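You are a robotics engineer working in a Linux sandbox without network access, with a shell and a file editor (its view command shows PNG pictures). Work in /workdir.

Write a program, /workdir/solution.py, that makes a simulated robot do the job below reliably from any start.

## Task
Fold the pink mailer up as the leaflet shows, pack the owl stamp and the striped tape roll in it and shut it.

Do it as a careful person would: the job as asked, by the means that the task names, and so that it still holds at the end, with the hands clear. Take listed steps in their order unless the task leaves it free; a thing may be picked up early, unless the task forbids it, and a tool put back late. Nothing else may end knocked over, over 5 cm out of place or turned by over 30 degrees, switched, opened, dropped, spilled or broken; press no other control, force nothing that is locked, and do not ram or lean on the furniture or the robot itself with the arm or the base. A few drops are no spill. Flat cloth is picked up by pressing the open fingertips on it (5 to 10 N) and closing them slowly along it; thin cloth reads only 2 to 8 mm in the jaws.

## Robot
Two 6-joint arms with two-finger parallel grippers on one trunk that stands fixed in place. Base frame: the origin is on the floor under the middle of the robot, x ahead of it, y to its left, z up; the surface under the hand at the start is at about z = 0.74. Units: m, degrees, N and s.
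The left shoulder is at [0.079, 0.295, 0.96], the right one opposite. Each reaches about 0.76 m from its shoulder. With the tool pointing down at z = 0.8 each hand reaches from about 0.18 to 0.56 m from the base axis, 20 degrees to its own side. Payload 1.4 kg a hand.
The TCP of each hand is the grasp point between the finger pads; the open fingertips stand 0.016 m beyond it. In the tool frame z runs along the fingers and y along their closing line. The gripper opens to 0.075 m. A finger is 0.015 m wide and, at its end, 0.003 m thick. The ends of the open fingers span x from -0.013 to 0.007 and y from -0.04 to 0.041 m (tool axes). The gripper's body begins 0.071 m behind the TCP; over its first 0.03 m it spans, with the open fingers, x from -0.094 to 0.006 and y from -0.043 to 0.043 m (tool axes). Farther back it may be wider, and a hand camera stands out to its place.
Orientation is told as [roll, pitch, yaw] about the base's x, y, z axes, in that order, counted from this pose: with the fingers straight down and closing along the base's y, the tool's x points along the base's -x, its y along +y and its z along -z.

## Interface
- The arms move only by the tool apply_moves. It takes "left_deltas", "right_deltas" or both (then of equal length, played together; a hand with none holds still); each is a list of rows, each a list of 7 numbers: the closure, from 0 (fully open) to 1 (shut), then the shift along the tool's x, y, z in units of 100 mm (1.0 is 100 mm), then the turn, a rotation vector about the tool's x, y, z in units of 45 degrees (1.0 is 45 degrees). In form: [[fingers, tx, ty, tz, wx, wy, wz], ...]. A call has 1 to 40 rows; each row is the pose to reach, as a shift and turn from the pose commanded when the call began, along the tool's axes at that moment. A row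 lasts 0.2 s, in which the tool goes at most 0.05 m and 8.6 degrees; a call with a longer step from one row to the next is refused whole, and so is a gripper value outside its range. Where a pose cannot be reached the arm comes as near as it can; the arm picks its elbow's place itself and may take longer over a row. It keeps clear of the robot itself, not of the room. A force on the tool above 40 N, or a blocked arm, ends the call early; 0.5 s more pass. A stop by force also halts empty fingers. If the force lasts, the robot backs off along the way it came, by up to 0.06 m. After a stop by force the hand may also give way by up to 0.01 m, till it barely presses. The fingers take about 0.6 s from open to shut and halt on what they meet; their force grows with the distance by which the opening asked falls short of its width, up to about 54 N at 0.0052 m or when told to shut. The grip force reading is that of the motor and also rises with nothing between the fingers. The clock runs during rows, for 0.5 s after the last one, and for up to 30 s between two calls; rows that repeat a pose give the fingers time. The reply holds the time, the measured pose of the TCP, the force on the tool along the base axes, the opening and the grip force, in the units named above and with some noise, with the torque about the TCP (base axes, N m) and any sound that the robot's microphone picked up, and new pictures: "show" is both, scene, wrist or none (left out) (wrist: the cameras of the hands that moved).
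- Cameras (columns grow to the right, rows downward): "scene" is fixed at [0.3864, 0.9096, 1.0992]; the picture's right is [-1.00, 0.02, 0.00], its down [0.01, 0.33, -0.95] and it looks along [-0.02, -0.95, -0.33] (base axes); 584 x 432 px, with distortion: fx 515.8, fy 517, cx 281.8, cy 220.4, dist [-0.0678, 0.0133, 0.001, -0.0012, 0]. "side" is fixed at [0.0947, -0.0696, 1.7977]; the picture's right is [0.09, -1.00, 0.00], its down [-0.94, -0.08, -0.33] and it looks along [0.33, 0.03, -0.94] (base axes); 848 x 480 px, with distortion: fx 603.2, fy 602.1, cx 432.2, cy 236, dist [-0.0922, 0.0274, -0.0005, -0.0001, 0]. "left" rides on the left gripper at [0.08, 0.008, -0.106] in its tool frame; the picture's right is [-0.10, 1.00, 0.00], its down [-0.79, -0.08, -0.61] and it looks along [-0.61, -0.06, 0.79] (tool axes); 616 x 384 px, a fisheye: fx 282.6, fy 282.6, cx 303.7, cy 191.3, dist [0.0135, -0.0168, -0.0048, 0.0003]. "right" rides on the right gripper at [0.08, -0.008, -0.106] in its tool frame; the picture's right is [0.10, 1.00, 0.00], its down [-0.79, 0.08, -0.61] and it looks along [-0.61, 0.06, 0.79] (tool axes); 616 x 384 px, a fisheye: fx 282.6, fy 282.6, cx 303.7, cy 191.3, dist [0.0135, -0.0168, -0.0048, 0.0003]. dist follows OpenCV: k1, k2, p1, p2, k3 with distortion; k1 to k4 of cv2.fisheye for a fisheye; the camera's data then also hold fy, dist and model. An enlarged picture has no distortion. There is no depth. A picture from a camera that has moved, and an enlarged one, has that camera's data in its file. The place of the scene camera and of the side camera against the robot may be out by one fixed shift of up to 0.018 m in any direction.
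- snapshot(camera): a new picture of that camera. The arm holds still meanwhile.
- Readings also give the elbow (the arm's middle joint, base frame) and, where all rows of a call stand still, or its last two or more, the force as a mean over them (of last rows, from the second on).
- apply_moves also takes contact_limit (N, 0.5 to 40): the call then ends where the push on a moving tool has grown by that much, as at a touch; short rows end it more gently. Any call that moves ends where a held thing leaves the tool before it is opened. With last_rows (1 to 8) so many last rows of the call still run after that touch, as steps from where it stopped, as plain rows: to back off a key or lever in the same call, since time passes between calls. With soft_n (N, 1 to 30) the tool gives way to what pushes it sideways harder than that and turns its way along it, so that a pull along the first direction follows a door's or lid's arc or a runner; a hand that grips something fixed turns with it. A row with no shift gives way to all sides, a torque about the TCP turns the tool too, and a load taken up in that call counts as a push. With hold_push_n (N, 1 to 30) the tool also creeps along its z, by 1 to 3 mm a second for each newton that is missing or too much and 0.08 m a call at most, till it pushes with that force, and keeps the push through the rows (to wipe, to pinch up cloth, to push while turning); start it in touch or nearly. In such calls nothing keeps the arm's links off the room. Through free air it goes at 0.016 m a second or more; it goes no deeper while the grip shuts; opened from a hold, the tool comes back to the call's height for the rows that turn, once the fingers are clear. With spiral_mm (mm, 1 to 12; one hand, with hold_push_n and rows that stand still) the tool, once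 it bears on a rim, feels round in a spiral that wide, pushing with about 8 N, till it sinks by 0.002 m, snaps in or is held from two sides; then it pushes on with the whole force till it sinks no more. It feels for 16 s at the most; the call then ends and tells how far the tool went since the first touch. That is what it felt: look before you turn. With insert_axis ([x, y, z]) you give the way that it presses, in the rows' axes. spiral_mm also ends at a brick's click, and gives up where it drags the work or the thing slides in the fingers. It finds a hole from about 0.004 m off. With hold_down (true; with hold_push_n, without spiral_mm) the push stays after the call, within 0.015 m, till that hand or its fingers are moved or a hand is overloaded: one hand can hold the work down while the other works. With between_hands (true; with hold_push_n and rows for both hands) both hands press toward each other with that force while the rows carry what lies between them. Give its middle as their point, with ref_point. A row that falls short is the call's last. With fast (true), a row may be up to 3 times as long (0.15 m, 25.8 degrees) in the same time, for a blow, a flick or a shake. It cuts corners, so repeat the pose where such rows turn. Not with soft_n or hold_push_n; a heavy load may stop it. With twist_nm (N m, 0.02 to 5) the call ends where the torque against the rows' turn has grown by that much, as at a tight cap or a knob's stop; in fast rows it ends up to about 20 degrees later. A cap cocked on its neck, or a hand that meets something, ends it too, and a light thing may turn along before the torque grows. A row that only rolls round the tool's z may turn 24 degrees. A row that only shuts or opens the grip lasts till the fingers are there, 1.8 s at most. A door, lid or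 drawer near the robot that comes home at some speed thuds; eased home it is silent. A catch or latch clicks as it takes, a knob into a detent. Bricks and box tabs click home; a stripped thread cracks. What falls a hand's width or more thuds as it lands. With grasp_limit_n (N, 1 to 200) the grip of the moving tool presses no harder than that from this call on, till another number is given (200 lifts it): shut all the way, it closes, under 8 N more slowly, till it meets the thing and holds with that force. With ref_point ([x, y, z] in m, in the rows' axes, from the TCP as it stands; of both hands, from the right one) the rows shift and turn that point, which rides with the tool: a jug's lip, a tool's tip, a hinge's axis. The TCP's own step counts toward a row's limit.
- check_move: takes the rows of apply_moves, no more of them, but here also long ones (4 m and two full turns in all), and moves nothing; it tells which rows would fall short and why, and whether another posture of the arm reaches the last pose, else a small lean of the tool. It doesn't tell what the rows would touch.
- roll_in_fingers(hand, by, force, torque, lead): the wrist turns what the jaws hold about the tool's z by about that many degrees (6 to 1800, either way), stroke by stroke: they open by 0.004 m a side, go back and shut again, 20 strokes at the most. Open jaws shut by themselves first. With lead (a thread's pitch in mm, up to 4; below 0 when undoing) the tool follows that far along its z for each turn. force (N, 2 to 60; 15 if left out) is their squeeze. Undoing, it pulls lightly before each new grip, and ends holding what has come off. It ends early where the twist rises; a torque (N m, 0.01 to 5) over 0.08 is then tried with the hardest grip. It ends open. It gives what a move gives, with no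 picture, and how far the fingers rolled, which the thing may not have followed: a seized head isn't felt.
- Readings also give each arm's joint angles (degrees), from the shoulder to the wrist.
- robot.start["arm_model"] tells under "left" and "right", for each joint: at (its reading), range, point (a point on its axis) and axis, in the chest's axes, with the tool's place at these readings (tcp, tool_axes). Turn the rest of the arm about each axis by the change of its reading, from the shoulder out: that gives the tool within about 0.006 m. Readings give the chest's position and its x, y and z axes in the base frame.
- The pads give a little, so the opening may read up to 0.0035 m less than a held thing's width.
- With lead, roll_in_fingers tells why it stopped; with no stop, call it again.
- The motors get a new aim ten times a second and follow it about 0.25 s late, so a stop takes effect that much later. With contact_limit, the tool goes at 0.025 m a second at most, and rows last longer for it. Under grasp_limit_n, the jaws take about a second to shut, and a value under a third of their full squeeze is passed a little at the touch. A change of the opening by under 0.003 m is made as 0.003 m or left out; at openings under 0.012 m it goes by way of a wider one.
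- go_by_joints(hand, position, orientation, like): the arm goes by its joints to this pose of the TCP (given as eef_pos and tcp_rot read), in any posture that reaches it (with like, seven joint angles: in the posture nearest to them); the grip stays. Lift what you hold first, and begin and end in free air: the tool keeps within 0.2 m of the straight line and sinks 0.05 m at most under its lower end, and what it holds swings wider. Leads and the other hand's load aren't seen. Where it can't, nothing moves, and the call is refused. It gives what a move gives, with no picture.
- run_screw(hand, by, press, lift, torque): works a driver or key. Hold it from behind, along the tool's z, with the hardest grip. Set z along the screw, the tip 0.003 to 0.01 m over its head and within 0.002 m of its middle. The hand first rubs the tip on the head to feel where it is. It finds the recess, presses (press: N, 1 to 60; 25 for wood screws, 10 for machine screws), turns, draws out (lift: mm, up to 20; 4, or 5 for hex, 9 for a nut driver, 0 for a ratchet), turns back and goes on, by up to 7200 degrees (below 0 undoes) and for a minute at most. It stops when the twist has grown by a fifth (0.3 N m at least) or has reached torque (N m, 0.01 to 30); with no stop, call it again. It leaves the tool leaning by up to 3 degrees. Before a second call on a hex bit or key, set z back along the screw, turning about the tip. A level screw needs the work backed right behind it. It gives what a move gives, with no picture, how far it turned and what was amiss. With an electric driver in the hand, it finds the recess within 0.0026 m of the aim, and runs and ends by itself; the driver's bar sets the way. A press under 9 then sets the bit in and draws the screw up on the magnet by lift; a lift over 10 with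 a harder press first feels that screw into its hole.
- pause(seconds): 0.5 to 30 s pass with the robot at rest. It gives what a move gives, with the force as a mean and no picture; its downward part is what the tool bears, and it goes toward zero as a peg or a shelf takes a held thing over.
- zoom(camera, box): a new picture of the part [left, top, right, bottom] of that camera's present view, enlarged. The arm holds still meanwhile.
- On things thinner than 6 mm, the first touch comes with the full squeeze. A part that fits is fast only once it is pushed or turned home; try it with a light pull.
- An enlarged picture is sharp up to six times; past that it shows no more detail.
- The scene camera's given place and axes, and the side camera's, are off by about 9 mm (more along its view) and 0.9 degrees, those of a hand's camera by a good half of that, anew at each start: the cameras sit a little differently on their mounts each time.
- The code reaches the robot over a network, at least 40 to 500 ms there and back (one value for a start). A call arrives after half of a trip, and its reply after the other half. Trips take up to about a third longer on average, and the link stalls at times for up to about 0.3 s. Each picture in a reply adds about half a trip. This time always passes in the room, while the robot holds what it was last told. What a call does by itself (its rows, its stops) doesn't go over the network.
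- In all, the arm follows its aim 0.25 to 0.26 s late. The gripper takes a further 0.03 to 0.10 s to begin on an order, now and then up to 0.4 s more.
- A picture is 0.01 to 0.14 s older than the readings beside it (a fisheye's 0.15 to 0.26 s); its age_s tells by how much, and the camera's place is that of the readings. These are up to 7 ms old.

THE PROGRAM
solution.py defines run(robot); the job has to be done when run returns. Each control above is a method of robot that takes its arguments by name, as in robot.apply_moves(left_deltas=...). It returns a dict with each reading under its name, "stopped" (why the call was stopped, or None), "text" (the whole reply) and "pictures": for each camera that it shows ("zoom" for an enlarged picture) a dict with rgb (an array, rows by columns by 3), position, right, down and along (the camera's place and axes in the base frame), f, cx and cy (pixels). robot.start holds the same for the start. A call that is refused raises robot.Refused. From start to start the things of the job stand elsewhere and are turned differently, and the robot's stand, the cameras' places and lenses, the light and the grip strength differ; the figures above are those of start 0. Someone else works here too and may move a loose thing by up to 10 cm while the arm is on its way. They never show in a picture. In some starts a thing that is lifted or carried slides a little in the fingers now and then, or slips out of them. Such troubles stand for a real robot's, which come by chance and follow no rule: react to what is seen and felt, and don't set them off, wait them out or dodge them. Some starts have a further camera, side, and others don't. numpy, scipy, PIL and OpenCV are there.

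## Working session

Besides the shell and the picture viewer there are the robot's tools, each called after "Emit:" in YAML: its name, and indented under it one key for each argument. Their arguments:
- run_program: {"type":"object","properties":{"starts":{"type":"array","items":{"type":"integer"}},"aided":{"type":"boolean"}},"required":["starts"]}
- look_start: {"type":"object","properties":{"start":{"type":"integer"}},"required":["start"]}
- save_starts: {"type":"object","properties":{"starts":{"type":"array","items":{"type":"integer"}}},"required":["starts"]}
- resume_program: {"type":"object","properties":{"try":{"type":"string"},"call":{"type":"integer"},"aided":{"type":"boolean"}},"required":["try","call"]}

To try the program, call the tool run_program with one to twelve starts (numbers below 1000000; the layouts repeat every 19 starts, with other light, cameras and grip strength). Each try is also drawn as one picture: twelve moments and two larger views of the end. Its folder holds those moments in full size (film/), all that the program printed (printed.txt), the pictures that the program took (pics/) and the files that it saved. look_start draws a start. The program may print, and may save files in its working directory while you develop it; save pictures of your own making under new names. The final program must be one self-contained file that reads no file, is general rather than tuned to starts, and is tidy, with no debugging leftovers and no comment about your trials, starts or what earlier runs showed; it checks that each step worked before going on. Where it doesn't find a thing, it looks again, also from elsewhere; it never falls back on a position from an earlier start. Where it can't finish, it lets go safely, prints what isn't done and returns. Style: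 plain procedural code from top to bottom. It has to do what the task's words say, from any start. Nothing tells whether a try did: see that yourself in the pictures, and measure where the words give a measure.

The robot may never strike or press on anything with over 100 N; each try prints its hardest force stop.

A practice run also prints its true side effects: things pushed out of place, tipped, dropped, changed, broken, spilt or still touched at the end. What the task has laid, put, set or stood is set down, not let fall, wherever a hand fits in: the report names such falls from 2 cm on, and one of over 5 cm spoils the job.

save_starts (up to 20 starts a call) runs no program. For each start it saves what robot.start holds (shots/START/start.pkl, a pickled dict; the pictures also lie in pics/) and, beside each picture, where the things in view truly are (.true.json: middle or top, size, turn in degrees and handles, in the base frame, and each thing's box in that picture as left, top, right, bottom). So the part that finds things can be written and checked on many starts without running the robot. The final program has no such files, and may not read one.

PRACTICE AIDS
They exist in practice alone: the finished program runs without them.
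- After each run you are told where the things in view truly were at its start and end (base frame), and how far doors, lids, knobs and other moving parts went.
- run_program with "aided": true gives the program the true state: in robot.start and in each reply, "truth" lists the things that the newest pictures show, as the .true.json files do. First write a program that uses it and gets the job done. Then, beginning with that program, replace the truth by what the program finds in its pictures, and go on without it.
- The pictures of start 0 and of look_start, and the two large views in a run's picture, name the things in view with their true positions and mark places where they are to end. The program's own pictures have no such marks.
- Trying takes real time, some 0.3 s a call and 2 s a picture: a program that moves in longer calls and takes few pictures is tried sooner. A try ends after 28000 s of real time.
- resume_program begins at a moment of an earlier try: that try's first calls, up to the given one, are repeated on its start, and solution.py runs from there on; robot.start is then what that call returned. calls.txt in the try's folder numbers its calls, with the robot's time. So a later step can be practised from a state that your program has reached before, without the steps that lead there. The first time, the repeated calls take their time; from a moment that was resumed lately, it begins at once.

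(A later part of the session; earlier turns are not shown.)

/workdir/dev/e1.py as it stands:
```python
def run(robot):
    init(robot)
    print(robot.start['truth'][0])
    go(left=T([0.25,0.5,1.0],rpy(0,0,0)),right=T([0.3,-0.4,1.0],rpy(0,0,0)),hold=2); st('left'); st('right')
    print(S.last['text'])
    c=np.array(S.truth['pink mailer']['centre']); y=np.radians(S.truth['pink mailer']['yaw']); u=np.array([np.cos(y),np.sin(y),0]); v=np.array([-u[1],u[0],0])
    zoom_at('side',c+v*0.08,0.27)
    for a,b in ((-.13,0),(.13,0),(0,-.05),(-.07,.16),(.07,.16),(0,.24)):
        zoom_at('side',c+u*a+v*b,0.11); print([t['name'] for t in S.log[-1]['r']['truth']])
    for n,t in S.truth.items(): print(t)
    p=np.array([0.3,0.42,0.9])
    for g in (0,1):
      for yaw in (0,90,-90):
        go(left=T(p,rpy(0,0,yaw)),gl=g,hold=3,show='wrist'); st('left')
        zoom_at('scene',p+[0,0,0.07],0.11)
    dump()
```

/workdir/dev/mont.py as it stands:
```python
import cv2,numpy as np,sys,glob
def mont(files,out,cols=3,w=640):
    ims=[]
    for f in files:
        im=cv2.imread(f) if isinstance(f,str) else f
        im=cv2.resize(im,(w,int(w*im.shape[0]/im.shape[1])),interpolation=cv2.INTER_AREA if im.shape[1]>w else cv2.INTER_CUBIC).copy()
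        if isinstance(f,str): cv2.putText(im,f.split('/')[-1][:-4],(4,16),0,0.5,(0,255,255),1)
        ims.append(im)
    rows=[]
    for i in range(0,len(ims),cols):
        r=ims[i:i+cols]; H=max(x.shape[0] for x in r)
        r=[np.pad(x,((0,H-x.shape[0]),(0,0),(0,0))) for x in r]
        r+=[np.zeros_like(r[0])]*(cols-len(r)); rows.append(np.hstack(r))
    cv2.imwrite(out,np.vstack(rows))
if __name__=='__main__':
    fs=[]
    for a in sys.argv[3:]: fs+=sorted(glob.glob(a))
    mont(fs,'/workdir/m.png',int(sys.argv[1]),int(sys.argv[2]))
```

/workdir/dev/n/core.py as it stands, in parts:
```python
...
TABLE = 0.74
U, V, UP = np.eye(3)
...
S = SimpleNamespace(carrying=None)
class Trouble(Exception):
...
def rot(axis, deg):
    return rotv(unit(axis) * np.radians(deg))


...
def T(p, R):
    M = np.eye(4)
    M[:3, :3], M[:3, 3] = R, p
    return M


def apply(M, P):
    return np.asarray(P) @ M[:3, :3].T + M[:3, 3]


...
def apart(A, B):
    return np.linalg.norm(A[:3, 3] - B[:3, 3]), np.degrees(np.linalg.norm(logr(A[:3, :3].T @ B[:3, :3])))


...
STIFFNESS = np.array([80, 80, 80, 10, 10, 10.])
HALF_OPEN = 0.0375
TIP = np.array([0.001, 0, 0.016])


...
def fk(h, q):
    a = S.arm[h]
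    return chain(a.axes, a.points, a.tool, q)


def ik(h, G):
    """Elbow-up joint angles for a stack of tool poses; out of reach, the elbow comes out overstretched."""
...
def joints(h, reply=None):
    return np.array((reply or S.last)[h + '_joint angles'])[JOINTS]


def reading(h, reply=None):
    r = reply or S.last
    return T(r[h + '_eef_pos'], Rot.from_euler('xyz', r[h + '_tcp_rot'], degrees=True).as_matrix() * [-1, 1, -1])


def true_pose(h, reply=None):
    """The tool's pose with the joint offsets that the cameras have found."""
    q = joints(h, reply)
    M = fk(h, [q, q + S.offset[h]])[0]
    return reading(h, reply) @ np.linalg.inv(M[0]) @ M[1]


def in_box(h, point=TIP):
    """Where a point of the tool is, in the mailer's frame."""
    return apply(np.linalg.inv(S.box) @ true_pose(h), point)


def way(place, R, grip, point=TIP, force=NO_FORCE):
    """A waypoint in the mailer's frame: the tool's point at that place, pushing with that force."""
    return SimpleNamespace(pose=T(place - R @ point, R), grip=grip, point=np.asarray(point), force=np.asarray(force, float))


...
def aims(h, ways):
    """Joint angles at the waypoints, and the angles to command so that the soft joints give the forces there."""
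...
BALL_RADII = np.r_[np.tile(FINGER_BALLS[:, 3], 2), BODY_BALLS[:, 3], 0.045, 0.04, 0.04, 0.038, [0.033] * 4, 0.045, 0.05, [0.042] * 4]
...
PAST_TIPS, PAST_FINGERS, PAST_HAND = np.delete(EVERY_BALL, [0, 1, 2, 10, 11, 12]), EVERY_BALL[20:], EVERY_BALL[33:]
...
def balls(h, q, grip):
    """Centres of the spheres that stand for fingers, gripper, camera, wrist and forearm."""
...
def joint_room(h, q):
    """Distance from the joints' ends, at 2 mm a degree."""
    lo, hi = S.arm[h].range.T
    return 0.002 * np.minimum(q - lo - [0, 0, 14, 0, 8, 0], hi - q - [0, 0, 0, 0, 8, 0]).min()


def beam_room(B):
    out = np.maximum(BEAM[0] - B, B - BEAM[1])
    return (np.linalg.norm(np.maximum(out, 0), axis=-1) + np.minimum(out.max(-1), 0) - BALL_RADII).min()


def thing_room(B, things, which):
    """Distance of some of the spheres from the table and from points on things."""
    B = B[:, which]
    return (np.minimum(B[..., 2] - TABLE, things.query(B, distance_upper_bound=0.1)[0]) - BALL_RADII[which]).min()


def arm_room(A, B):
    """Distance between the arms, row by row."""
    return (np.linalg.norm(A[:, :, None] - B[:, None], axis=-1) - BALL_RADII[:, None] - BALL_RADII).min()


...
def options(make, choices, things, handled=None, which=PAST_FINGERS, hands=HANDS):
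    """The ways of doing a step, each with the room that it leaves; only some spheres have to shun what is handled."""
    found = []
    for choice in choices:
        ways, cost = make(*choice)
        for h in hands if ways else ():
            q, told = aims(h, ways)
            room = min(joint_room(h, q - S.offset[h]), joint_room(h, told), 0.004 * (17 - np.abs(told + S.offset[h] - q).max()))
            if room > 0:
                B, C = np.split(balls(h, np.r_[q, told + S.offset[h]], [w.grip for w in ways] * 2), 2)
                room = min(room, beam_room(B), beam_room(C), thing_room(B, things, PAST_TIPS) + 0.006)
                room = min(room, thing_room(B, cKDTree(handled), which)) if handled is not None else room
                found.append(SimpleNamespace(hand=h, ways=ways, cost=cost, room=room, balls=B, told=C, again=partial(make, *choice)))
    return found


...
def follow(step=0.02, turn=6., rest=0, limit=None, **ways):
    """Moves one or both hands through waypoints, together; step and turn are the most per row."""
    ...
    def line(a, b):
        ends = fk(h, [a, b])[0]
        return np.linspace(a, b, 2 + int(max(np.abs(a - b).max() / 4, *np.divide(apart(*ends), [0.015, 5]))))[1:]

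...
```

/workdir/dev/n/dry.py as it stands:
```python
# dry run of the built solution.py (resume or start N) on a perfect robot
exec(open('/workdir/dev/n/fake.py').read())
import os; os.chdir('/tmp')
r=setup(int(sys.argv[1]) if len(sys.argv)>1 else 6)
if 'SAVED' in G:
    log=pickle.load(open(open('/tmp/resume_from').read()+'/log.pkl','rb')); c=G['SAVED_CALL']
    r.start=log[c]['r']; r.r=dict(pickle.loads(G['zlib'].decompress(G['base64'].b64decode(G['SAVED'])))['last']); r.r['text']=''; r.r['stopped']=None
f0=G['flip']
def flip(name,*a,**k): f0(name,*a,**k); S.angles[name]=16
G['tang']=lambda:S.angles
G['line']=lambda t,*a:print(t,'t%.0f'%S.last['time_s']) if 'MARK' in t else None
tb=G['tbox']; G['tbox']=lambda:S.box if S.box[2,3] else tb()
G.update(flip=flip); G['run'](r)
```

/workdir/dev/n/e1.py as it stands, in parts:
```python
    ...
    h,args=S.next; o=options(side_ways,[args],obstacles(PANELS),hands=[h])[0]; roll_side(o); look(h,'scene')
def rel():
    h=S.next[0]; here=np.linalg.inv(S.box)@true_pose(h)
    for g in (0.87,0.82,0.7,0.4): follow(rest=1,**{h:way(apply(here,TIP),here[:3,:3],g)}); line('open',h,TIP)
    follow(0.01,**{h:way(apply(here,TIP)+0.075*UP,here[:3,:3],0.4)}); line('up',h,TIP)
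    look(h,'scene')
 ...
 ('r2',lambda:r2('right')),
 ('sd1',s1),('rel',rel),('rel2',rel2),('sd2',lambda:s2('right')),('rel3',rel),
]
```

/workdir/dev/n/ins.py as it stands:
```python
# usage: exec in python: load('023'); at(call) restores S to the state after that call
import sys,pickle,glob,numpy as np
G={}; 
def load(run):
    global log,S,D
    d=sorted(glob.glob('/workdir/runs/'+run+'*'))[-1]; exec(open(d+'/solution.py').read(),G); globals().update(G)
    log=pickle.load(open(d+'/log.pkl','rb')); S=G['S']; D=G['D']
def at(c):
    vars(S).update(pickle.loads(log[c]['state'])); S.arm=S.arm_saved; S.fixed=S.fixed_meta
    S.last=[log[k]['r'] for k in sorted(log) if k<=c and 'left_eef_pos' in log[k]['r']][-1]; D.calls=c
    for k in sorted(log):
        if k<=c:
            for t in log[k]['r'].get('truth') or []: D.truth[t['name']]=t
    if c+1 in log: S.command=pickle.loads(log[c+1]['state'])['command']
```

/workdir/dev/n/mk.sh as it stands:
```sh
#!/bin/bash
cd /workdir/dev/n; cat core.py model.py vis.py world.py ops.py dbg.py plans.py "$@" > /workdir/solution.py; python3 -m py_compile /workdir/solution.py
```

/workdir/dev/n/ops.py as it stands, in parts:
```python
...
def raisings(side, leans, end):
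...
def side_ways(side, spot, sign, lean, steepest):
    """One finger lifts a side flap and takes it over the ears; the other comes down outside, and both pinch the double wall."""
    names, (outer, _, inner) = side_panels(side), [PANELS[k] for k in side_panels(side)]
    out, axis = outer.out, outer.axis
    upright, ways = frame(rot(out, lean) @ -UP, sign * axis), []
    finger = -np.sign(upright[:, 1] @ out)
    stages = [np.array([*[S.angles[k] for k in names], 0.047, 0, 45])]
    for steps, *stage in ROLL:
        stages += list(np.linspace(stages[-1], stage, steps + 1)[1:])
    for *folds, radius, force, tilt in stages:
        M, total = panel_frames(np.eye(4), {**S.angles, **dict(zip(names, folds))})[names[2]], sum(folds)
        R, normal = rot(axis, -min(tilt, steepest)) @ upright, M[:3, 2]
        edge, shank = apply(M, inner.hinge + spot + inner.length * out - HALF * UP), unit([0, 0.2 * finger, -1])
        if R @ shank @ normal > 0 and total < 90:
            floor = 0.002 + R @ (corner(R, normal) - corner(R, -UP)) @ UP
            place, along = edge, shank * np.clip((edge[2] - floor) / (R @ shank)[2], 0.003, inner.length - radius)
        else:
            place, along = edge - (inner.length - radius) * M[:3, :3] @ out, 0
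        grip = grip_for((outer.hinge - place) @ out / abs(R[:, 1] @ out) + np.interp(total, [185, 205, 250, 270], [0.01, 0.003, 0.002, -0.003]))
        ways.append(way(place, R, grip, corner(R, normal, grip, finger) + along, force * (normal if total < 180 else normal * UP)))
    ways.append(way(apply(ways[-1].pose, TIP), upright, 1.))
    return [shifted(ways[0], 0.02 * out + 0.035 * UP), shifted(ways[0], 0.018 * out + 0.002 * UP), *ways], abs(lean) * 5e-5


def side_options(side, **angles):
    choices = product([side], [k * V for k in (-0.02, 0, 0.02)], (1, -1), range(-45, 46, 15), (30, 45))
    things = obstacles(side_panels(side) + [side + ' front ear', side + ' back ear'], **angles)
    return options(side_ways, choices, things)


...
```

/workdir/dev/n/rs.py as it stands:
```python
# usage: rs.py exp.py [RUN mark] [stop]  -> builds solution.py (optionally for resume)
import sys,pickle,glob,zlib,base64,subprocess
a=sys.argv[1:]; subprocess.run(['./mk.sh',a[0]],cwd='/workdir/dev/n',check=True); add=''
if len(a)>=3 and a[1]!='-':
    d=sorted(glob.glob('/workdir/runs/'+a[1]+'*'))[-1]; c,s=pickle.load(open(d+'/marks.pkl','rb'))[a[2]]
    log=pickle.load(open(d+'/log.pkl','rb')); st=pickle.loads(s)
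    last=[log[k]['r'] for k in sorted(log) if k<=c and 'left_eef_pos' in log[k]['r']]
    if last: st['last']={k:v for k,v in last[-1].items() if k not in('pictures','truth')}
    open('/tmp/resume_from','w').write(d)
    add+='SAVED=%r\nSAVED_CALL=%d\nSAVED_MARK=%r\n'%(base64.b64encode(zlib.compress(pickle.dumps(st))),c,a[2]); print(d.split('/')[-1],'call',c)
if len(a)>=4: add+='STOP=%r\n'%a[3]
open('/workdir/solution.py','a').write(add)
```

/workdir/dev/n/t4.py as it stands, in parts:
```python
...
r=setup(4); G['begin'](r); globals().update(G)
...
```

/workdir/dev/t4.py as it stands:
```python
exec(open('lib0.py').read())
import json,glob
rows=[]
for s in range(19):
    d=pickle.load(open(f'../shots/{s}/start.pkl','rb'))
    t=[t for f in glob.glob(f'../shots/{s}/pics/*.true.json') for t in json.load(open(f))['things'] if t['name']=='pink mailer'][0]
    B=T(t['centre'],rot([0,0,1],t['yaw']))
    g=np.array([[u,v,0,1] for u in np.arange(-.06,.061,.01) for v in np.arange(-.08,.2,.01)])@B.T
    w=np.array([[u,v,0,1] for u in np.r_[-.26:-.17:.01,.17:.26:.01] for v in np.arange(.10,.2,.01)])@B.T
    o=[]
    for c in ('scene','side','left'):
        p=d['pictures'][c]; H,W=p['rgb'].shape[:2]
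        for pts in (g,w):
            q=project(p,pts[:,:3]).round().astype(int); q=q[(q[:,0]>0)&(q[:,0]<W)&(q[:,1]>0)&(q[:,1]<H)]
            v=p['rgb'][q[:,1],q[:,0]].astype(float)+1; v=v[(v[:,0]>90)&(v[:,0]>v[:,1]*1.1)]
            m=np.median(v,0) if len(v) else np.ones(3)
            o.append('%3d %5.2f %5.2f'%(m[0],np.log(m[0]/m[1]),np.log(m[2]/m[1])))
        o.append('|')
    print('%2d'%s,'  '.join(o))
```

Emit:
resume_program:
  try: "033_start6"
  call: 267
  aided: true

```text
start 6: the program ran to its end; ended at 681 s after 53 calls; force stops 0; side effects: none; picture: runs/035_start6/film.png
truly, at the start (base frame, m): pink mailer middle [0.419, 0.116, 0.741], turned -105.0 degrees; owl stamp middle [0.41, -0.171, 0.753], turned 165.0 degrees; pink mailer inside top [0.423, 0.115, 0.743], turned -105.0 degrees; striped tape roll middle [0.383, -0.249, 0.753], turned -20.0 degrees; order tray middle [0.397, -0.209, 0.744], turned 160.0 degrees; pink mailer right inner wall middle [0.371, -0.067, 0.741], turned to -0.0 degrees (shut 90.0, open 0.0); pink mailer right wall top middle [0.38, -0.034, 0.741], turned to -0.0 degrees (shut 90.0, open 0.0); pink mailer front wall middle [0.339, 0.137, 0.741], turned to 0.0 degrees (shut 90.0, open 0.0); pink mailer right outer wall middle [0.388, 0.0, 0.741], turned to -0.0 degrees (shut 90.0, open 0.0); pink mailer right front ear middle [0.313, 0.032, 0.741], turned to -0.0 degrees (shut 90.0, open 0.0); pink mailer left front ear middle [0.367, 0.24, 0.741], turned to -0.0 degrees (shut 90.0, open 0.0); pink mailer right back ear middle [0.471, -0.009, 0.741], turned to 0.0 degrees (shut 90.0, open 0.0); pink mailer left outer wall middle [0.449, 0.232, 0.741], turned to -0.0 degrees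 (shut 90.0, open 0.0); pink mailer right lid wing middle [0.552, -0.023, 0.741], turned to 0.0 degrees (shut 90.0, open 0.0); pink mailer left wall top middle [0.458, 0.266, 0.741], turned to -0.0 degrees (shut 90.0, open 0.0); pink mailer back wall middle [0.499, 0.095, 0.741], turned to -0.0 degrees (shut 90.0, open 0.0)
truly, at the end (base frame, m): pink mailer middle [0.411, 0.112, 0.741], turned -116.0 degrees; owl stamp middle [0.41, -0.171, 0.753], turned 165.0 degrees; striped tape roll middle [0.383, -0.249, 0.753], turned -20.0 degrees; pink mailer left inner wall middle [0.454, 0.2, 0.809], turned to 59.8 degrees (shut 90.0, open 0.0); pink mailer right front ear middle [0.345, 0.046, 0.772], turned to 81.4 degrees (shut 90.0, open 0.0); pink mailer left wall top middle [0.467, 0.226, 0.794], turned to 47.3 degrees (shut 90.0, open 0.0); pink mailer right outer wall middle [0.357, 0.005, 0.742], turned to 0.2 degrees (shut 90.0, open 0.0); pink mailer left back ear middle [0.501, 0.166, 0.779], turned to 81.3 degrees (shut 90.0, open 0.0); pink mailer right back ear middle [0.423, 0.008, 0.779], turned to 82.6 degrees (shut 90.0, open 0.0); pink mailer right wall top middle [0.342, -0.026, 0.742], turned to -0.5 degrees (shut 90.0, open 0.0); pink mailer left outer wall middle [0.459, 0.209, 0.766], turned to 51.6 degrees (shut 90.0, open 0.0); pink mailer left front ear middle [0.422, 0.202, 0.772], turned to 89.5 degrees (shut 90.0, open 0.0); pink mailer right inner wall middle [0.327, -0.056, 0.75], turned to 16.6 degrees (shut 90.0, open 0.0); pink mailer left lid wing middle [0.573, 0.143, 0.82], turned to -0.6 degrees (shut 90.0, open 0.0); pink mailer front wall middle [0.364, 0.135, 0.773], turned to 89.3 degrees (shut 90.0, open 0.0); pink mailer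 back wall middle [0.477, 0.079, 0.764], turned to 44.6 degrees (shut 90.0, open 0.0)
truly, parts that move: pink mailer right inner wall turns from 90 (shut) to 0 (open) degrees: -0 at the start, -0 to 16.6 on the way, 16.6 at the end; pink mailer right wall top turns from 90 (shut) to 0 (open) degrees: -0 at the start, -0.5 to -0 on the way, -0.5 at the end; pink mailer front wall turns from 90 (shut) to 0 (open) degrees: 0 at the start, 0 to 92.3 on the way, 89.3 at the end; pink mailer right outer wall turns from 90 (shut) to 0 (open) degrees: -0 at the start, -0 to 3.5 on the way, 0.2 at the end; pink mailer right front ear turns from 90 (shut) to 0 (open) degrees: -0 at the start, -0 to 90.9 on the way, 81.4 at the end; pink mailer left front ear turns from 90 (shut) to 0 (open) degrees: -0 at the start, -0 to 97.3 on the way, 89.5 at the end; pink mailer right back ear turns from 90 (shut) to 0 (open) degrees: 0 at the start, 0 to 82.6 on the way, 82.6 at the end; pink mailer left outer wall turns from 90 (shut) to 0 (open) degrees: -0 at the start, -0.3 to 90.6 on the way, 51.6 at the end

296 t [-33 20 56] t647 l[-31.2 22.6 61.1] F[-0.2 0.1 -1.1] o62.6 box 410,113,-114,0 low=85.5 lwt=70.7 liw=29.6
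297 t [-36 20 40] t649 l[-34.4 20.5 41.5] F[-0.4 0 -1.4] o56.6 box 410,113,-114,0 low=88.8 lwt=83.4 liw=33.9
298 t [-42 20 30] t650 l[-41.1 21.2 32.9] F[-0.5 1 -2.6] o49.0 box 410,113,-114,0 fw=91.1 lbe=98.1 low=90.5 lwt=90.3 liw=38
299 t [-50 20 21] t652 l[-51.2 24.3 26.5] F[-0.4 1.2 -3.1] o41.2 box 410,113,-114,0 lfe=94.3 lbe=94.8 lwt=98.6 liw=43.6
300 t [-59 20 15] t653 l[-64.1 27.4 23.5] F[-0 2.2 -4.8] o31.7 box 411,112,-115,0 lbe=93.6 liw=60.4 rbe=74.8
   MSG 301 ['stopped in row 2 (left hand): the held thing left the tool; the commanded pose is now the measured one']
302 scrape [-64 20 14] g1.3 t656 l[-66.8 27.9 21.5] F[0.1 0.7 -2.8] o26.0 box 412,110,-115,0 lfe=90 lbe=90.2 lwt=79.7 liw=86.9
303 scrape [-69 20 13] g5.1 t658 l[-71.9 28.6 22.3] F[0.1 1.1 -3.2] o17.9 box 412,110,-115,0 lfe=92.1 lbe=92.3 lwt=70 liw=103.8
   MSG 304 ['stopped in row 3 (left hand): the held thing left the tool; the commanded pose is now the measured one']
305 scrape [-75 20 13] g4.7 t661 l[-76.8 29 22.5] F[0.1 1.3 -3.7] o10.8 box 413,110,-115,0 lfe=90 lbe=90 lwt=74.2 liw=106 rbe=75.3
306 scrape [-81 20 13] g29.1 t663 l[-81 32.1 27.1] F[0 3.1 -6.1] o8.7 box 413,110,-115,0 lwt=69.9 liw=110.1
307 pinched t665 l[-83.6 32 27.1] F[-0.1 3.1 -6.2] o8.5 r[97.7 30 25.1] F[0.3 0.4 -8.8] o2.1 box 413,110,-115,0
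309 see left,scene 0.68  t665 box 413,110,-115,0
309 == MARK sd1 cpu1 t665 box 413,110,-115,0 fw=91.1 bw=87.1 lfe=89.9 lbe=89.9 low=90.4 lwt=69.6 liw=110.4 rfe=90.8 rbe=75.3 riw=16.6
310 open t667 l[-83.3 29.8 27.9] F[-0.1 0.6 -0.8] o10.1 box 413,110,-115,0 lfe=90.9 lbe=90.9 lwt=68.6 liw=109.9
311 open t668 l[-82.5 29.4 27.4] F[-0.1 0.5 -0.6] o13.1 box 413,110,-115,0 lfe=89.5 lbe=89.6 low=89.7 lwt=69.7 liw=106.5
312 open t670 l[-82.7 27.4 25.8] F[-0.2 1.1 -0.8] o22.1 box 413,110,-115,0
313 open t671 l[-82.5 25.8 24.8] F[-0.2 1.5 -1.1] o45.1 box 413,110,-115,0
314 up t674 l[-82.5 25.7 95.7] F[-0.1 -0.7 1.9] o45.1 box 413,110,-115,0 liw=105.9
316 see left,scene 0.67  t674 box 413,110,-115,0
316 == MARK rel cpu1 t674 box 413,110,-115,0 fw=91.1 bw=87.1 lfe=89.5 lbe=89.6 low=89.6 lwt=70 liw=105.8 rfe=90.8 rbe=75.3 riw=16.6
320 see right,scene 0.49  t680 box 411,112,-116,0 fw=89.3 bw=44.6 lbe=81.3 low=51.6 lwt=47.3 liw=59.8 rfe=81.4 rbe=82.6
320 == MARK rel2 cpu1 t680 box 411,112,-116,0 fw=89.3 bw=44.6 lfe=89.5 lbe=81.3 low=51.6 lwt=47.3 liw=59.8 rfe=81.4 rbe=82.6 riw=16.6
```

```bash
cd /workdir; ls runs/035_start6/pics | head -30; python3 -c "
import cv2; im=cv2.imread('dev/blank_raw.png'); print(im.shape)"; python3 dev/mont.py 2 1280 'runs/035_start6/pics/*.png'
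```

```text
321_zoom.json
321_zoom.png
323_left.json
323_left.png
364_left.json
364_left.png
365_zoom.json
365_zoom.png
371_left.json
371_left.png
372_zoom.json
372_zoom.png
375_right.json
375_right.png
376_zoom.json
376_zoom.png
(1534, 1667, 3)
```

View /workdir/dev/blank_raw.png

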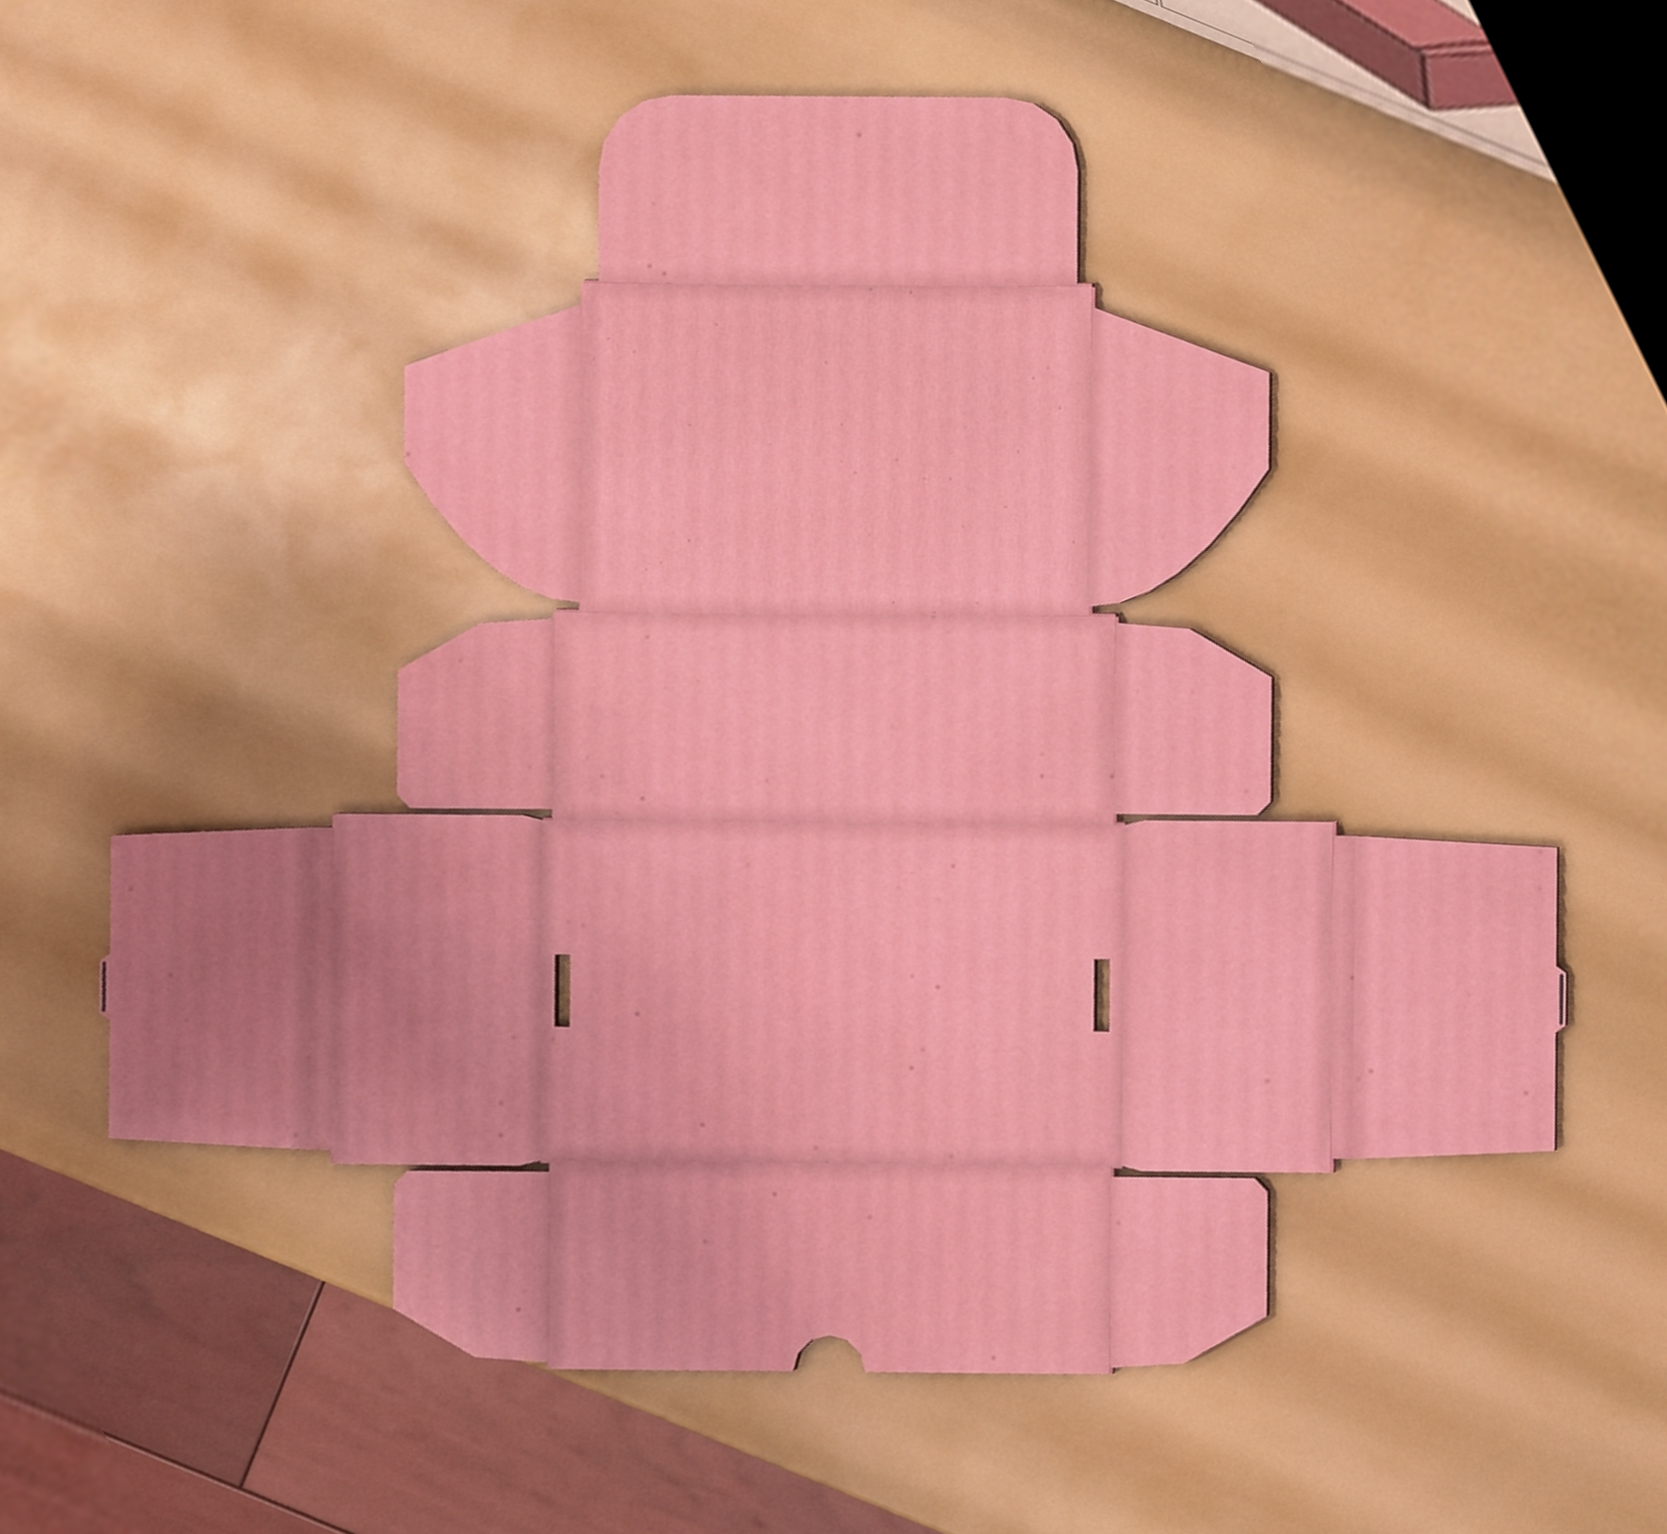

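```bash
cd /workdir; python3 - <<'E'
import cv2,numpy as np
b=cv2.imread('dev/blank_raw.png')
A=[cv2.resize(b[940:1050,x:x+80],None,fx=5,fy=5,interpolation=cv2.INTER_CUBIC) for x in (70,520,1060,1520)]
top=np.hstack(A)
B=np.hstack([cv2.resize(cv2.imread('runs/035_start6/pics/%s.png'%k),(800,499)) for k in ('323_left','371_left')])
cv2.imwrite('m.png',np.vstack([top,B]))
E
```

```text
(no output)
```

View /workdir/m.png

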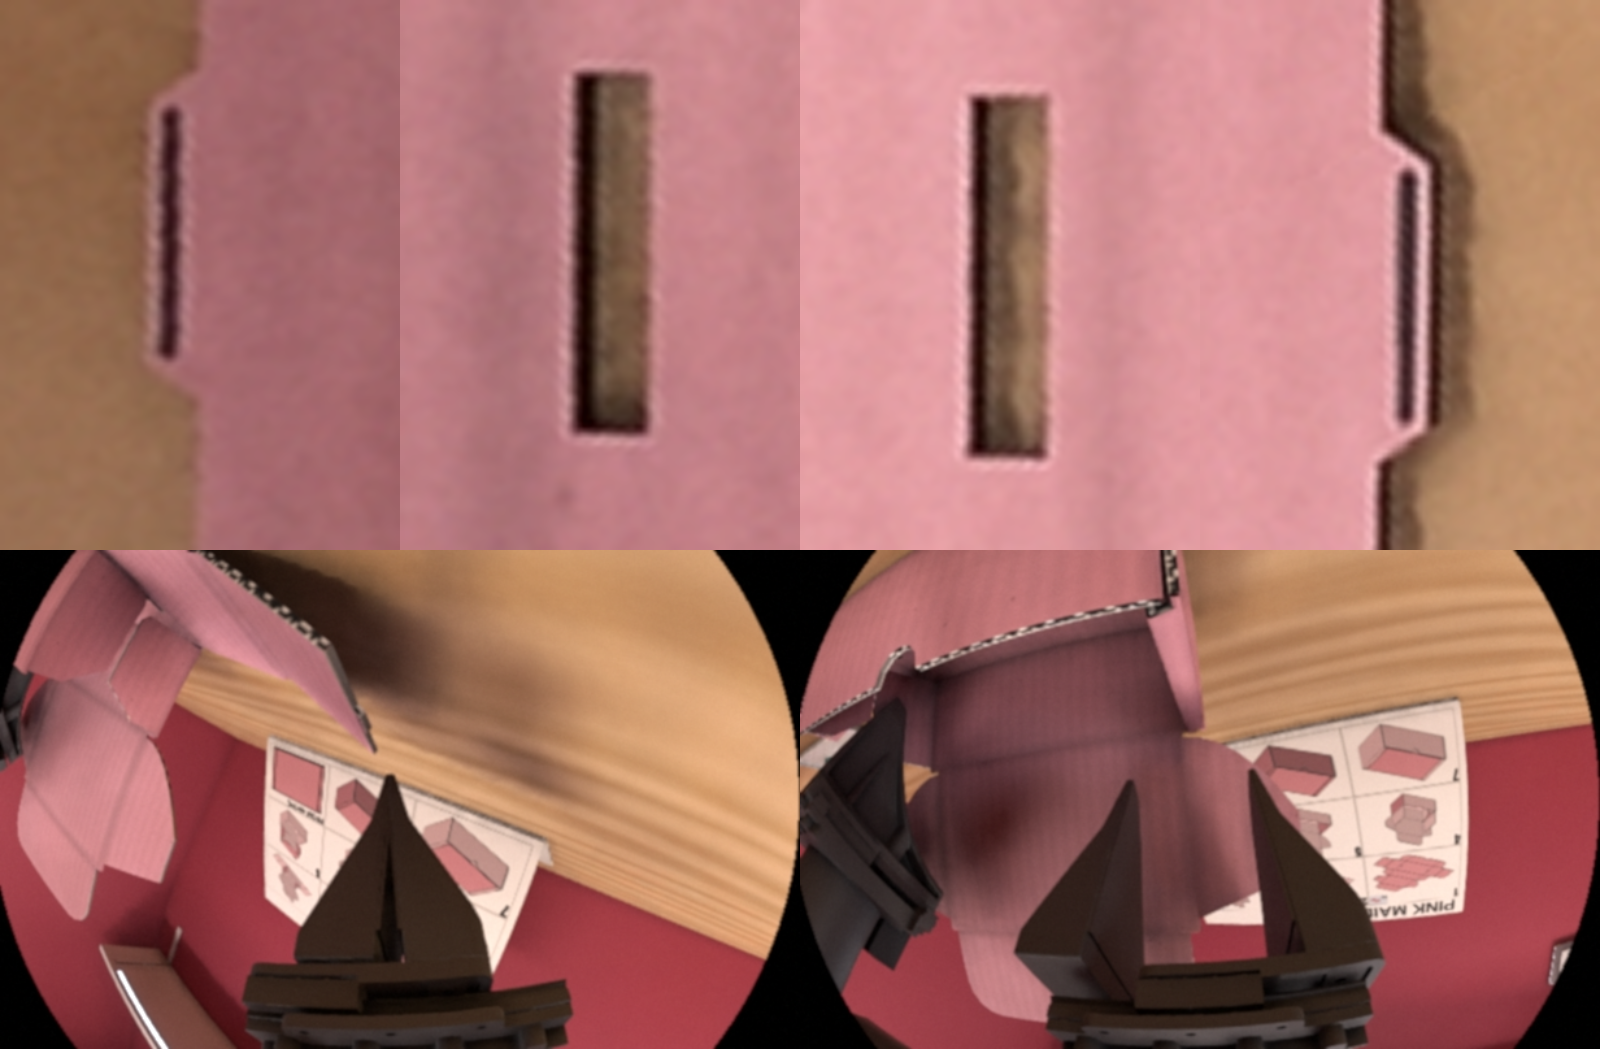

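```bash
cd /workdir/dev/n; python3 - <<'E'
s=open('e1.py').read()
s=s.replace("def rel():","""def seat():
    h=S.next[0]; here=np.linalg.inv(S.box)@true_pose(h); S.trim[h]*=0
    for lim,forces in ((8,(0,8,14,20)),(12,(14,20,26)),(5,(14,))):
        for f in forces:
            at=in_box(h)
            follow(0.004,rest=2,limit=lim,**{h:way(apply(here,TIP)*[1,1,0]+at[2]*UP,here[:3,:3],1.,force=-f*UP)}); line('seat %d %d g%.1f'%(lim,f,S.last[h+'_grasp_force']),h,TIP)
            if in_box(h)[2]<0.009: break
    follow(0.004,rest=1,limit=200,**{h:way(in_box(h),here[:3,:3],0.87)})
def rel():""").replace("('sd1',s1),","('sd1',s1),('seat',seat),")
open('e1.py','w').write(s)
E
python3 rs.py e1.py 035 sd1 rel2 && python3 dry.py | tail -4
```

```text
035_start6 call 309
== MARK seat cpu1 t681
== MARK rel cpu1 t688
== MARK rel2 cpu1 t693
```

Emit:
resume_program:
  try: "035_start6"
  call: 309
  aided: true

```text
start 6: the program ran to its end; ended at 676 s after 3 calls; force stops 0; side effects: mailer right back ear is still touched; mailer left side is still touched; mailer left inner is still touched; picture: runs/036_start6/film.png
truly, at the start (base frame, m): pink mailer middle [0.419, 0.116, 0.741], turned -105.0 degrees; owl stamp middle [0.41, -0.171, 0.753], turned 165.0 degrees; pink mailer inside top [0.423, 0.115, 0.743], turned -105.0 degrees; striped tape roll middle [0.383, -0.249, 0.753], turned -20.0 degrees; order tray middle [0.397, -0.209, 0.744], turned 160.0 degrees; pink mailer right inner wall middle [0.371, -0.067, 0.741], turned to -0.0 degrees (shut 90.0, open 0.0); pink mailer right wall top middle [0.38, -0.034, 0.741], turned to -0.0 degrees (shut 90.0, open 0.0); pink mailer front wall middle [0.339, 0.137, 0.741], turned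 to 0.0 degrees (shut 90.0, open 0.0); pink mailer right outer wall middle [0.388, 0.0, 0.741], turned to -0.0 degrees (shut 90.0, open 0.0); pink mailer right front ear middle [0.313, 0.032, 0.741], turned to -0.0 degrees (shut 90.0, open 0.0); pink mailer left front ear middle [0.367, 0.24, 0.741], turned to -0.0 degrees (shut 90.0, open 0.0); pink mailer right back ear middle [0.471, -0.009, 0.741], turned to 0.0 degrees (shut 90.0, open 0.0); pink mailer left outer wall middle [0.449, 0.232, 0.741], turned to -0.0 degrees (shut 90.0, open 0.0); pink mailer right lid wing middle [0.552, -0.023, 0.741], turned to 0.0 degrees (shut 90.0, open 0.0); pink mailer left wall top middle [0.458, 0.266, 0.741], turned to -0.0 degrees (shut 90.0, open 0.0); pink mailer back wall middle [0.499, 0.095, 0.741], turned to -0.0 degrees (shut 90.0, open 0.0)
truly, at the end (base frame, m): pink mailer middle [0.419, 0.109, 0.744], turned -115.0 degrees; owl stamp middle [0.41, -0.171, 0.753], turned 165.0 degrees; pink mailer inside top [0.423, 0.107, 0.746], turned -115.0 degrees; striped tape roll middle [0.383, -0.249, 0.753], turned -20.0 degrees; pink mailer left back ear middle [0.482, 0.173, 0.778], turned to 89.5 degrees (shut 90.0, open 0.0); pink mailer right back ear middle [0.409, 0.014, 0.775], turned to 75.7 degrees (shut 90.0, open 0.0); pink mailer left inner wall middle [0.453, 0.183, 0.779], turned to 101.1 degrees (shut 90.0, open 0.0); pink mailer left outer wall middle [0.456, 0.189, 0.777], turned to 90.0 degrees (shut 90.0, open 0.0); pink mailer left wall top middle [0.453, 0.186, 0.809], turned to 79.2 degrees (shut 90.0, open 0.0); pink mailer right front ear middle [0.357, 0.044, 0.772], turned to 90.8 degrees (shut 90.0, open 0.0); pink mailer right outer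 wall middle [0.369, 0.0, 0.743], turned to 0.9 degrees (shut 90.0, open 0.0); pink mailer left front ear middle [0.429, 0.198, 0.774], turned to 89.5 degrees (shut 90.0, open 0.0); pink mailer right wall top middle [0.354, -0.031, 0.743], turned to -0.5 degrees (shut 90.0, open 0.0); pink mailer left lid wing middle [0.511, 0.175, 0.86], turned to -0.6 degrees (shut 90.0, open 0.0); pink mailer right lid wing middle [0.426, -0.006, 0.857], turned to 0.2 degrees (shut 90.0, open 0.0); pink mailer back wall middle [0.467, 0.086, 0.778], turned to 86.4 degrees (shut 90.0, open 0.0)
truly, parts that move: pink mailer right inner wall turns from 90 (shut) to 0 (open) degrees: -0 at the start, -0 to 16.6 on the way, 16.6 at the end; pink mailer right wall top turns from 90 (shut) to 0 (open) degrees: -0 at the start, -0.5 to -0 on the way, -0.5 at the end; pink mailer front wall turns from 90 (shut) to 0 (open) degrees: 0 at the start, 0 to 92.3 on the way, 92.3 at the end; pink mailer right outer wall turns from 90 (shut) to 0 (open) degrees: -0 at the start, -0 to 3.5 on the way, 0.9 at the end; pink mailer right front ear turns from 90 (shut) to 0 (open) degrees: -0 at the start, -0 to 90.9 on the way, 90.8 at the end; pink mailer left front ear turns from 90 (shut) to 0 (open) degrees: -0 at the start, -0 to 97.3 on the way, 89.5 at the end; pink mailer right back ear turns from 90 (shut) to 0 (open) degrees: 0 at the start, 0 to 78.3 on the way, 75.7 at the end; pink mailer left outer wall turns from 90 (shut) to 0 (open) degrees: -0 at the start, -0.3 to 90.6 on the way, 90 at the end
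310 seat 8 0 g11.1 t668 l[-84.9 31.1 28.6] F[0 -0.2 0.4] o9.2 box 413,110,-115,0 fw=91.1 bw=87.1 lfe=89.8 lbe=89.8 low=90.3 lwt=69.8 liw=110.3 llw=-0.6 rfe=90.8 rbe=75.3 row=0.5 rwt=-0.5 riw=16.6
311 seat 8 8 g11.2 t672 l[-85.1 28.7 27.4] F[0.1 -0.1 -8.3] o9.2 box 413,110,-115,0
   MSG 312 ['stopped in row 14 (left hand): the arm was blocked; the commanded pose is now the measured one']
TROUBLE a move was cut short: stopped in row 14 (left hand): the arm was blocked; the commanded pose is now the measured one
```

```bash
cd /workdir/dev/n
python3 - <<'E'
exec(open('ins.py').read())
def off(run,calls,h):
    load(run)
    for c in calls:
        at(c); 
        if c+1 not in log: S.command=pickle.loads(log[c]['state'])['command']
        a=apart(S.command[h],reading(h)); print(run,c,h,round(a[0]*1000),round(a[1],1),(ik(h,S.command[h])[0]-joints(h)).round(1))
off('036',[310,311],'left')
off('029',[160,161,162,163],'left'); off('029',[160],'right')
off('033',[211],'left'); off('033',[264,290],'right')
off('020',[c for c in range(10,116)if 0],'left')
load('036'); at(311); here=np.linalg.inv(S.box)@true_pose('left'); w=way(in_box('left'),here[:3,:3],1.,force=-14*UP); q,t=aims('left',[w]); print((t-q+S.offset['left']).round(1),apart(*fk('left',np.r_[q,t+S.offset['left']])[0]))
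E
grep -il "blocked" /workdir/runs/*/printed.txt
```

```text
036 310 left 1 0.1 [0 -0 0.3 -0.3 0 0]
036 311 left 59 10.9 [0.1 2.5 1.6 6.7 0.7 0.2]
029 160 left 34 7.6 [0.1 2.8 -0.3 3.1 5.3 -0.4]
029 161 left 35 8.0 [0.5 3 -0.6 3.3 5.9 -0.4]
029 162 left 37 8.8 [0.9 3.1 -0.8 3.4 7.1 -0.3]
029 163 left 38 8.8 [0.8 3.2 -0.8 3.5 7.1 -0.4]
029 160 right 67 8.2 [0 5.6 2.8 -0.3 1.1 -0.2]
033 211 left 54 11.5 [-0.1 3.2 2.9 2.2 7 1.1]
033 264 right 50 8.8 [-0.2 3.1 1.6 3.7 -2.7 0]
033 290 right 50 9.0 [-0.3 3 1.5 4.2 -3 0.2]
[[0 4.2 2.9 12.5 0.9 0]] (np.float64(0.1061018173080049), np.float64(19.660336971204256))
/workdir/runs/014_start6/printed.txt
/workdir/runs/036_start6/printed.txt
```

```bash
cd /workdir/dev/n; python3 - <<'E'
s=open('core.py').read()
s=s.replace("""            room = min(joint_room(h, q - S.offset[h]), joint_room(h, told), 0.004 * (17 - np.abs(told + S.offset[h] - q).max()))
            if room > 0:
                B, C = np.split(balls(h, np.r_[q, told + S.offset[h]], [w.grip for w in ways] * 2), 2)
                room = min(room, beam_room(B), beam_room(C), thing_room(B, things, PAST_TIPS) + 0.006)
""","""            room = min(joint_room(h, q - S.offset[h]), joint_room(h, told))
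            if room > 0:
                B, C = np.split(balls(h, np.r_[q, told + S.offset[h]], [w.grip for w in ways] * 2), 2)
                room = min(room, beam_room(B), beam_room(C), thing_room(B, things, PAST_TIPS) + 0.006)
                room = min(room, 2 * (MOST_LAG - np.linalg.norm(B[:, 1] - C[:, 1], axis=1).max()))
""").replace("HALF_OPEN = 0.0375\n","HALF_OPEN = 0.0375\nMOST_LAG = 0.088\n")
open('core.py','w').write(s)
s=open('ops.py').read()
s=s.replace("    ways.append(way(apply(ways[-1].pose, TIP), upright, 1.))\n","    ways.append(way(apply(ways[-1].pose, TIP) + 0.008 * UP, upright, 1., force=-14 * UP))\n")
s=s.replace("[k * V for k in (-0.02, 0, 0.02)], (1, -1), range(-45, 46, 15), (30, 45))","[k * V for k in (-0.028, -0.014, 0, 0.014)], (1, -1), range(-30, 31, 10), (30, 45))")
open('ops.py','w').write(s)
E
python3 rs.py e1.py; timeout 550 python3 t4.py "[(.41,.113,-115),(.38,.1,-115),(.35,.1,-115),(.38,.1,-90),(.34,.1,-90),(.38,.04,-90),(.38,.1,-65),(.34,.1,-65),(.38,.04,-115),(.38,.04,-130),(.38,.0,-50)]" lr1 lr2 rs1 rr1 rr2 ls1 ls2 rs2
```

```text
               lr1 lr2 rs1 rr1 rr2 ls1 ls2 rs2
0.41 0.11 -115   --  --  -- r24 r18 l 4 l13 r 2
0.38 0.10 -115  l12  --  -- r33 r21 l 2 l13 r 2
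0.35 0.10 -115  l24 l 9  -- r22 r19  -- l13  --
0.38 0.10  -90  l24 l18 r 7 l16  --  -- l13 r11
0.34 0.10  -90  l21 l21 r 2 r24 l13 l 3 l 3 r 7
0.38 0.04  -90  l24 l18 r 7 r24  --  -- l13 r13
0.38 0.10  -65  l33 l20 r10 l16 l13  --  -- r13
0.34 0.10  -65  l23 l17  -- l29 l17  --  -- r 5
0.38 0.04 -115   --  --  -- r33 r21 l 4 l12  --
0.38 0.04 -130  r16  --  -- r33 r24 l 4 l 9  --
0.38 0.00  -50  l33 l24 r11 l16  --  --  -- r13
```

```bash
cd /workdir/dev/n; cat > /tmp/q.py <<'E'
exec(open('t4.py').read().split("if __name__")[0])
S.box=T([.41,.113,TABLE],rot(UP,-115)); a=S.angles
a.update({'left back ear':101,'right back ear':82,'front wall':90,'left inner wall':17,'right inner wall':17,'left front ear':92,'right front ear':92,'back wall':23})
R=raisings('right',(44,50,56),87); a['back wall']=87
W=side_options('left')
for o in sorted(W,key=lambda o:-o.room)[:14]:
    q,t=aims(o.hand,o.ways); lag=apart(*fk(o.hand,[q[-1],t[-1]])[0])
    b=max([r for r in R if r.room>0],key=lambda r:min(r.room,arm_room(o.balls,r.balls[-1:])))
    A=np.linalg.norm(o.balls[:,:,None]-b.balls[-1:,None],axis=-1)-BALL_RADII[:,None]-BALL_RADII
    print(o.hand,o.again.args[1:],'room %.0f'%(o.room*1e3),'lag %.0f'%(lag[0]*1e3),'arm %.0f told %.0f'%(A.min()*1e3,arm_room(o.told,b.told[-1:])*1e3),np.unravel_index(A.argmin(),A.shape))
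E
python3 /tmp/q.py
```

```text
left (array([0, 0, 0]), -1, -30, 30) room 11 lag 74 arm 4 told 17 (np.int64(30), np.int64(33), np.int64(33))
left (array([0, 0, 0]), -1, -30, 45) room 11 lag 74 arm 4 told 17 (np.int64(30), np.int64(33), np.int64(33))
left (array([-0, -0.014, -0]), -1, -30, 30) room 10 lag 72 arm 4 told 16 (np.int64(30), np.int64(33), np.int64(33))
left (array([-0, -0.014, -0]), -1, -30, 45) room 10 lag 72 arm 4 told 16 (np.int64(30), np.int64(33), np.int64(33))
left (array([-0, -0.028, -0]), -1, -20, 30) room 5 lag 53 arm 4 told 17 (np.int64(30), np.int64(33), np.int64(33))
left (array([-0, -0.028, -0]), -1, -20, 45) room 5 lag 53 arm 4 told 17 (np.int64(30), np.int64(33), np.int64(33))
left (array([-0, -0.014, -0]), -1, -20, 30) room 3 lag 55 arm 5 told 20 (np.int64(30), np.int64(35), np.int64(33))
left (array([-0, -0.014, -0]), -1, -20, 45) room 3 lag 55 arm 5 told 20 (np.int64(30), np.int64(35), np.int64(33))
left (array([-0, -0.028, -0]), -1, -30, 30) room -1 lag 70 arm 5 told 17 (np.int64(30), np.int64(33), np.int64(33))
left (array([-0, -0.028, -0]), -1, -30, 45) room -1 lag 70 arm 5 told 17 (np.int64(30), np.int64(33), np.int64(33))
left (array([0, 0.014, 0]), -1, -30, 30) room -2 lag 75 arm 2 told 19 (np.int64(30), np.int64(35), np.int64(33))
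left (array([0, 0.014, 0]), -1, -30, 45) room -2 lag 75 arm 2 told 19 (np.int64(30), np.int64(35), np.int64(33))
left (array([0, 0, 0]), -1, -20, 30) room -11 lag 57 arm 5 told 25 (np.int64(30), np.int64(35), np.int64(33))
left (array([0, 0, 0]), -1, -20, 45) room -11 lag 57 arm 5 told 25 (np.int64(30), np.int64(35), np.int64(33))
```

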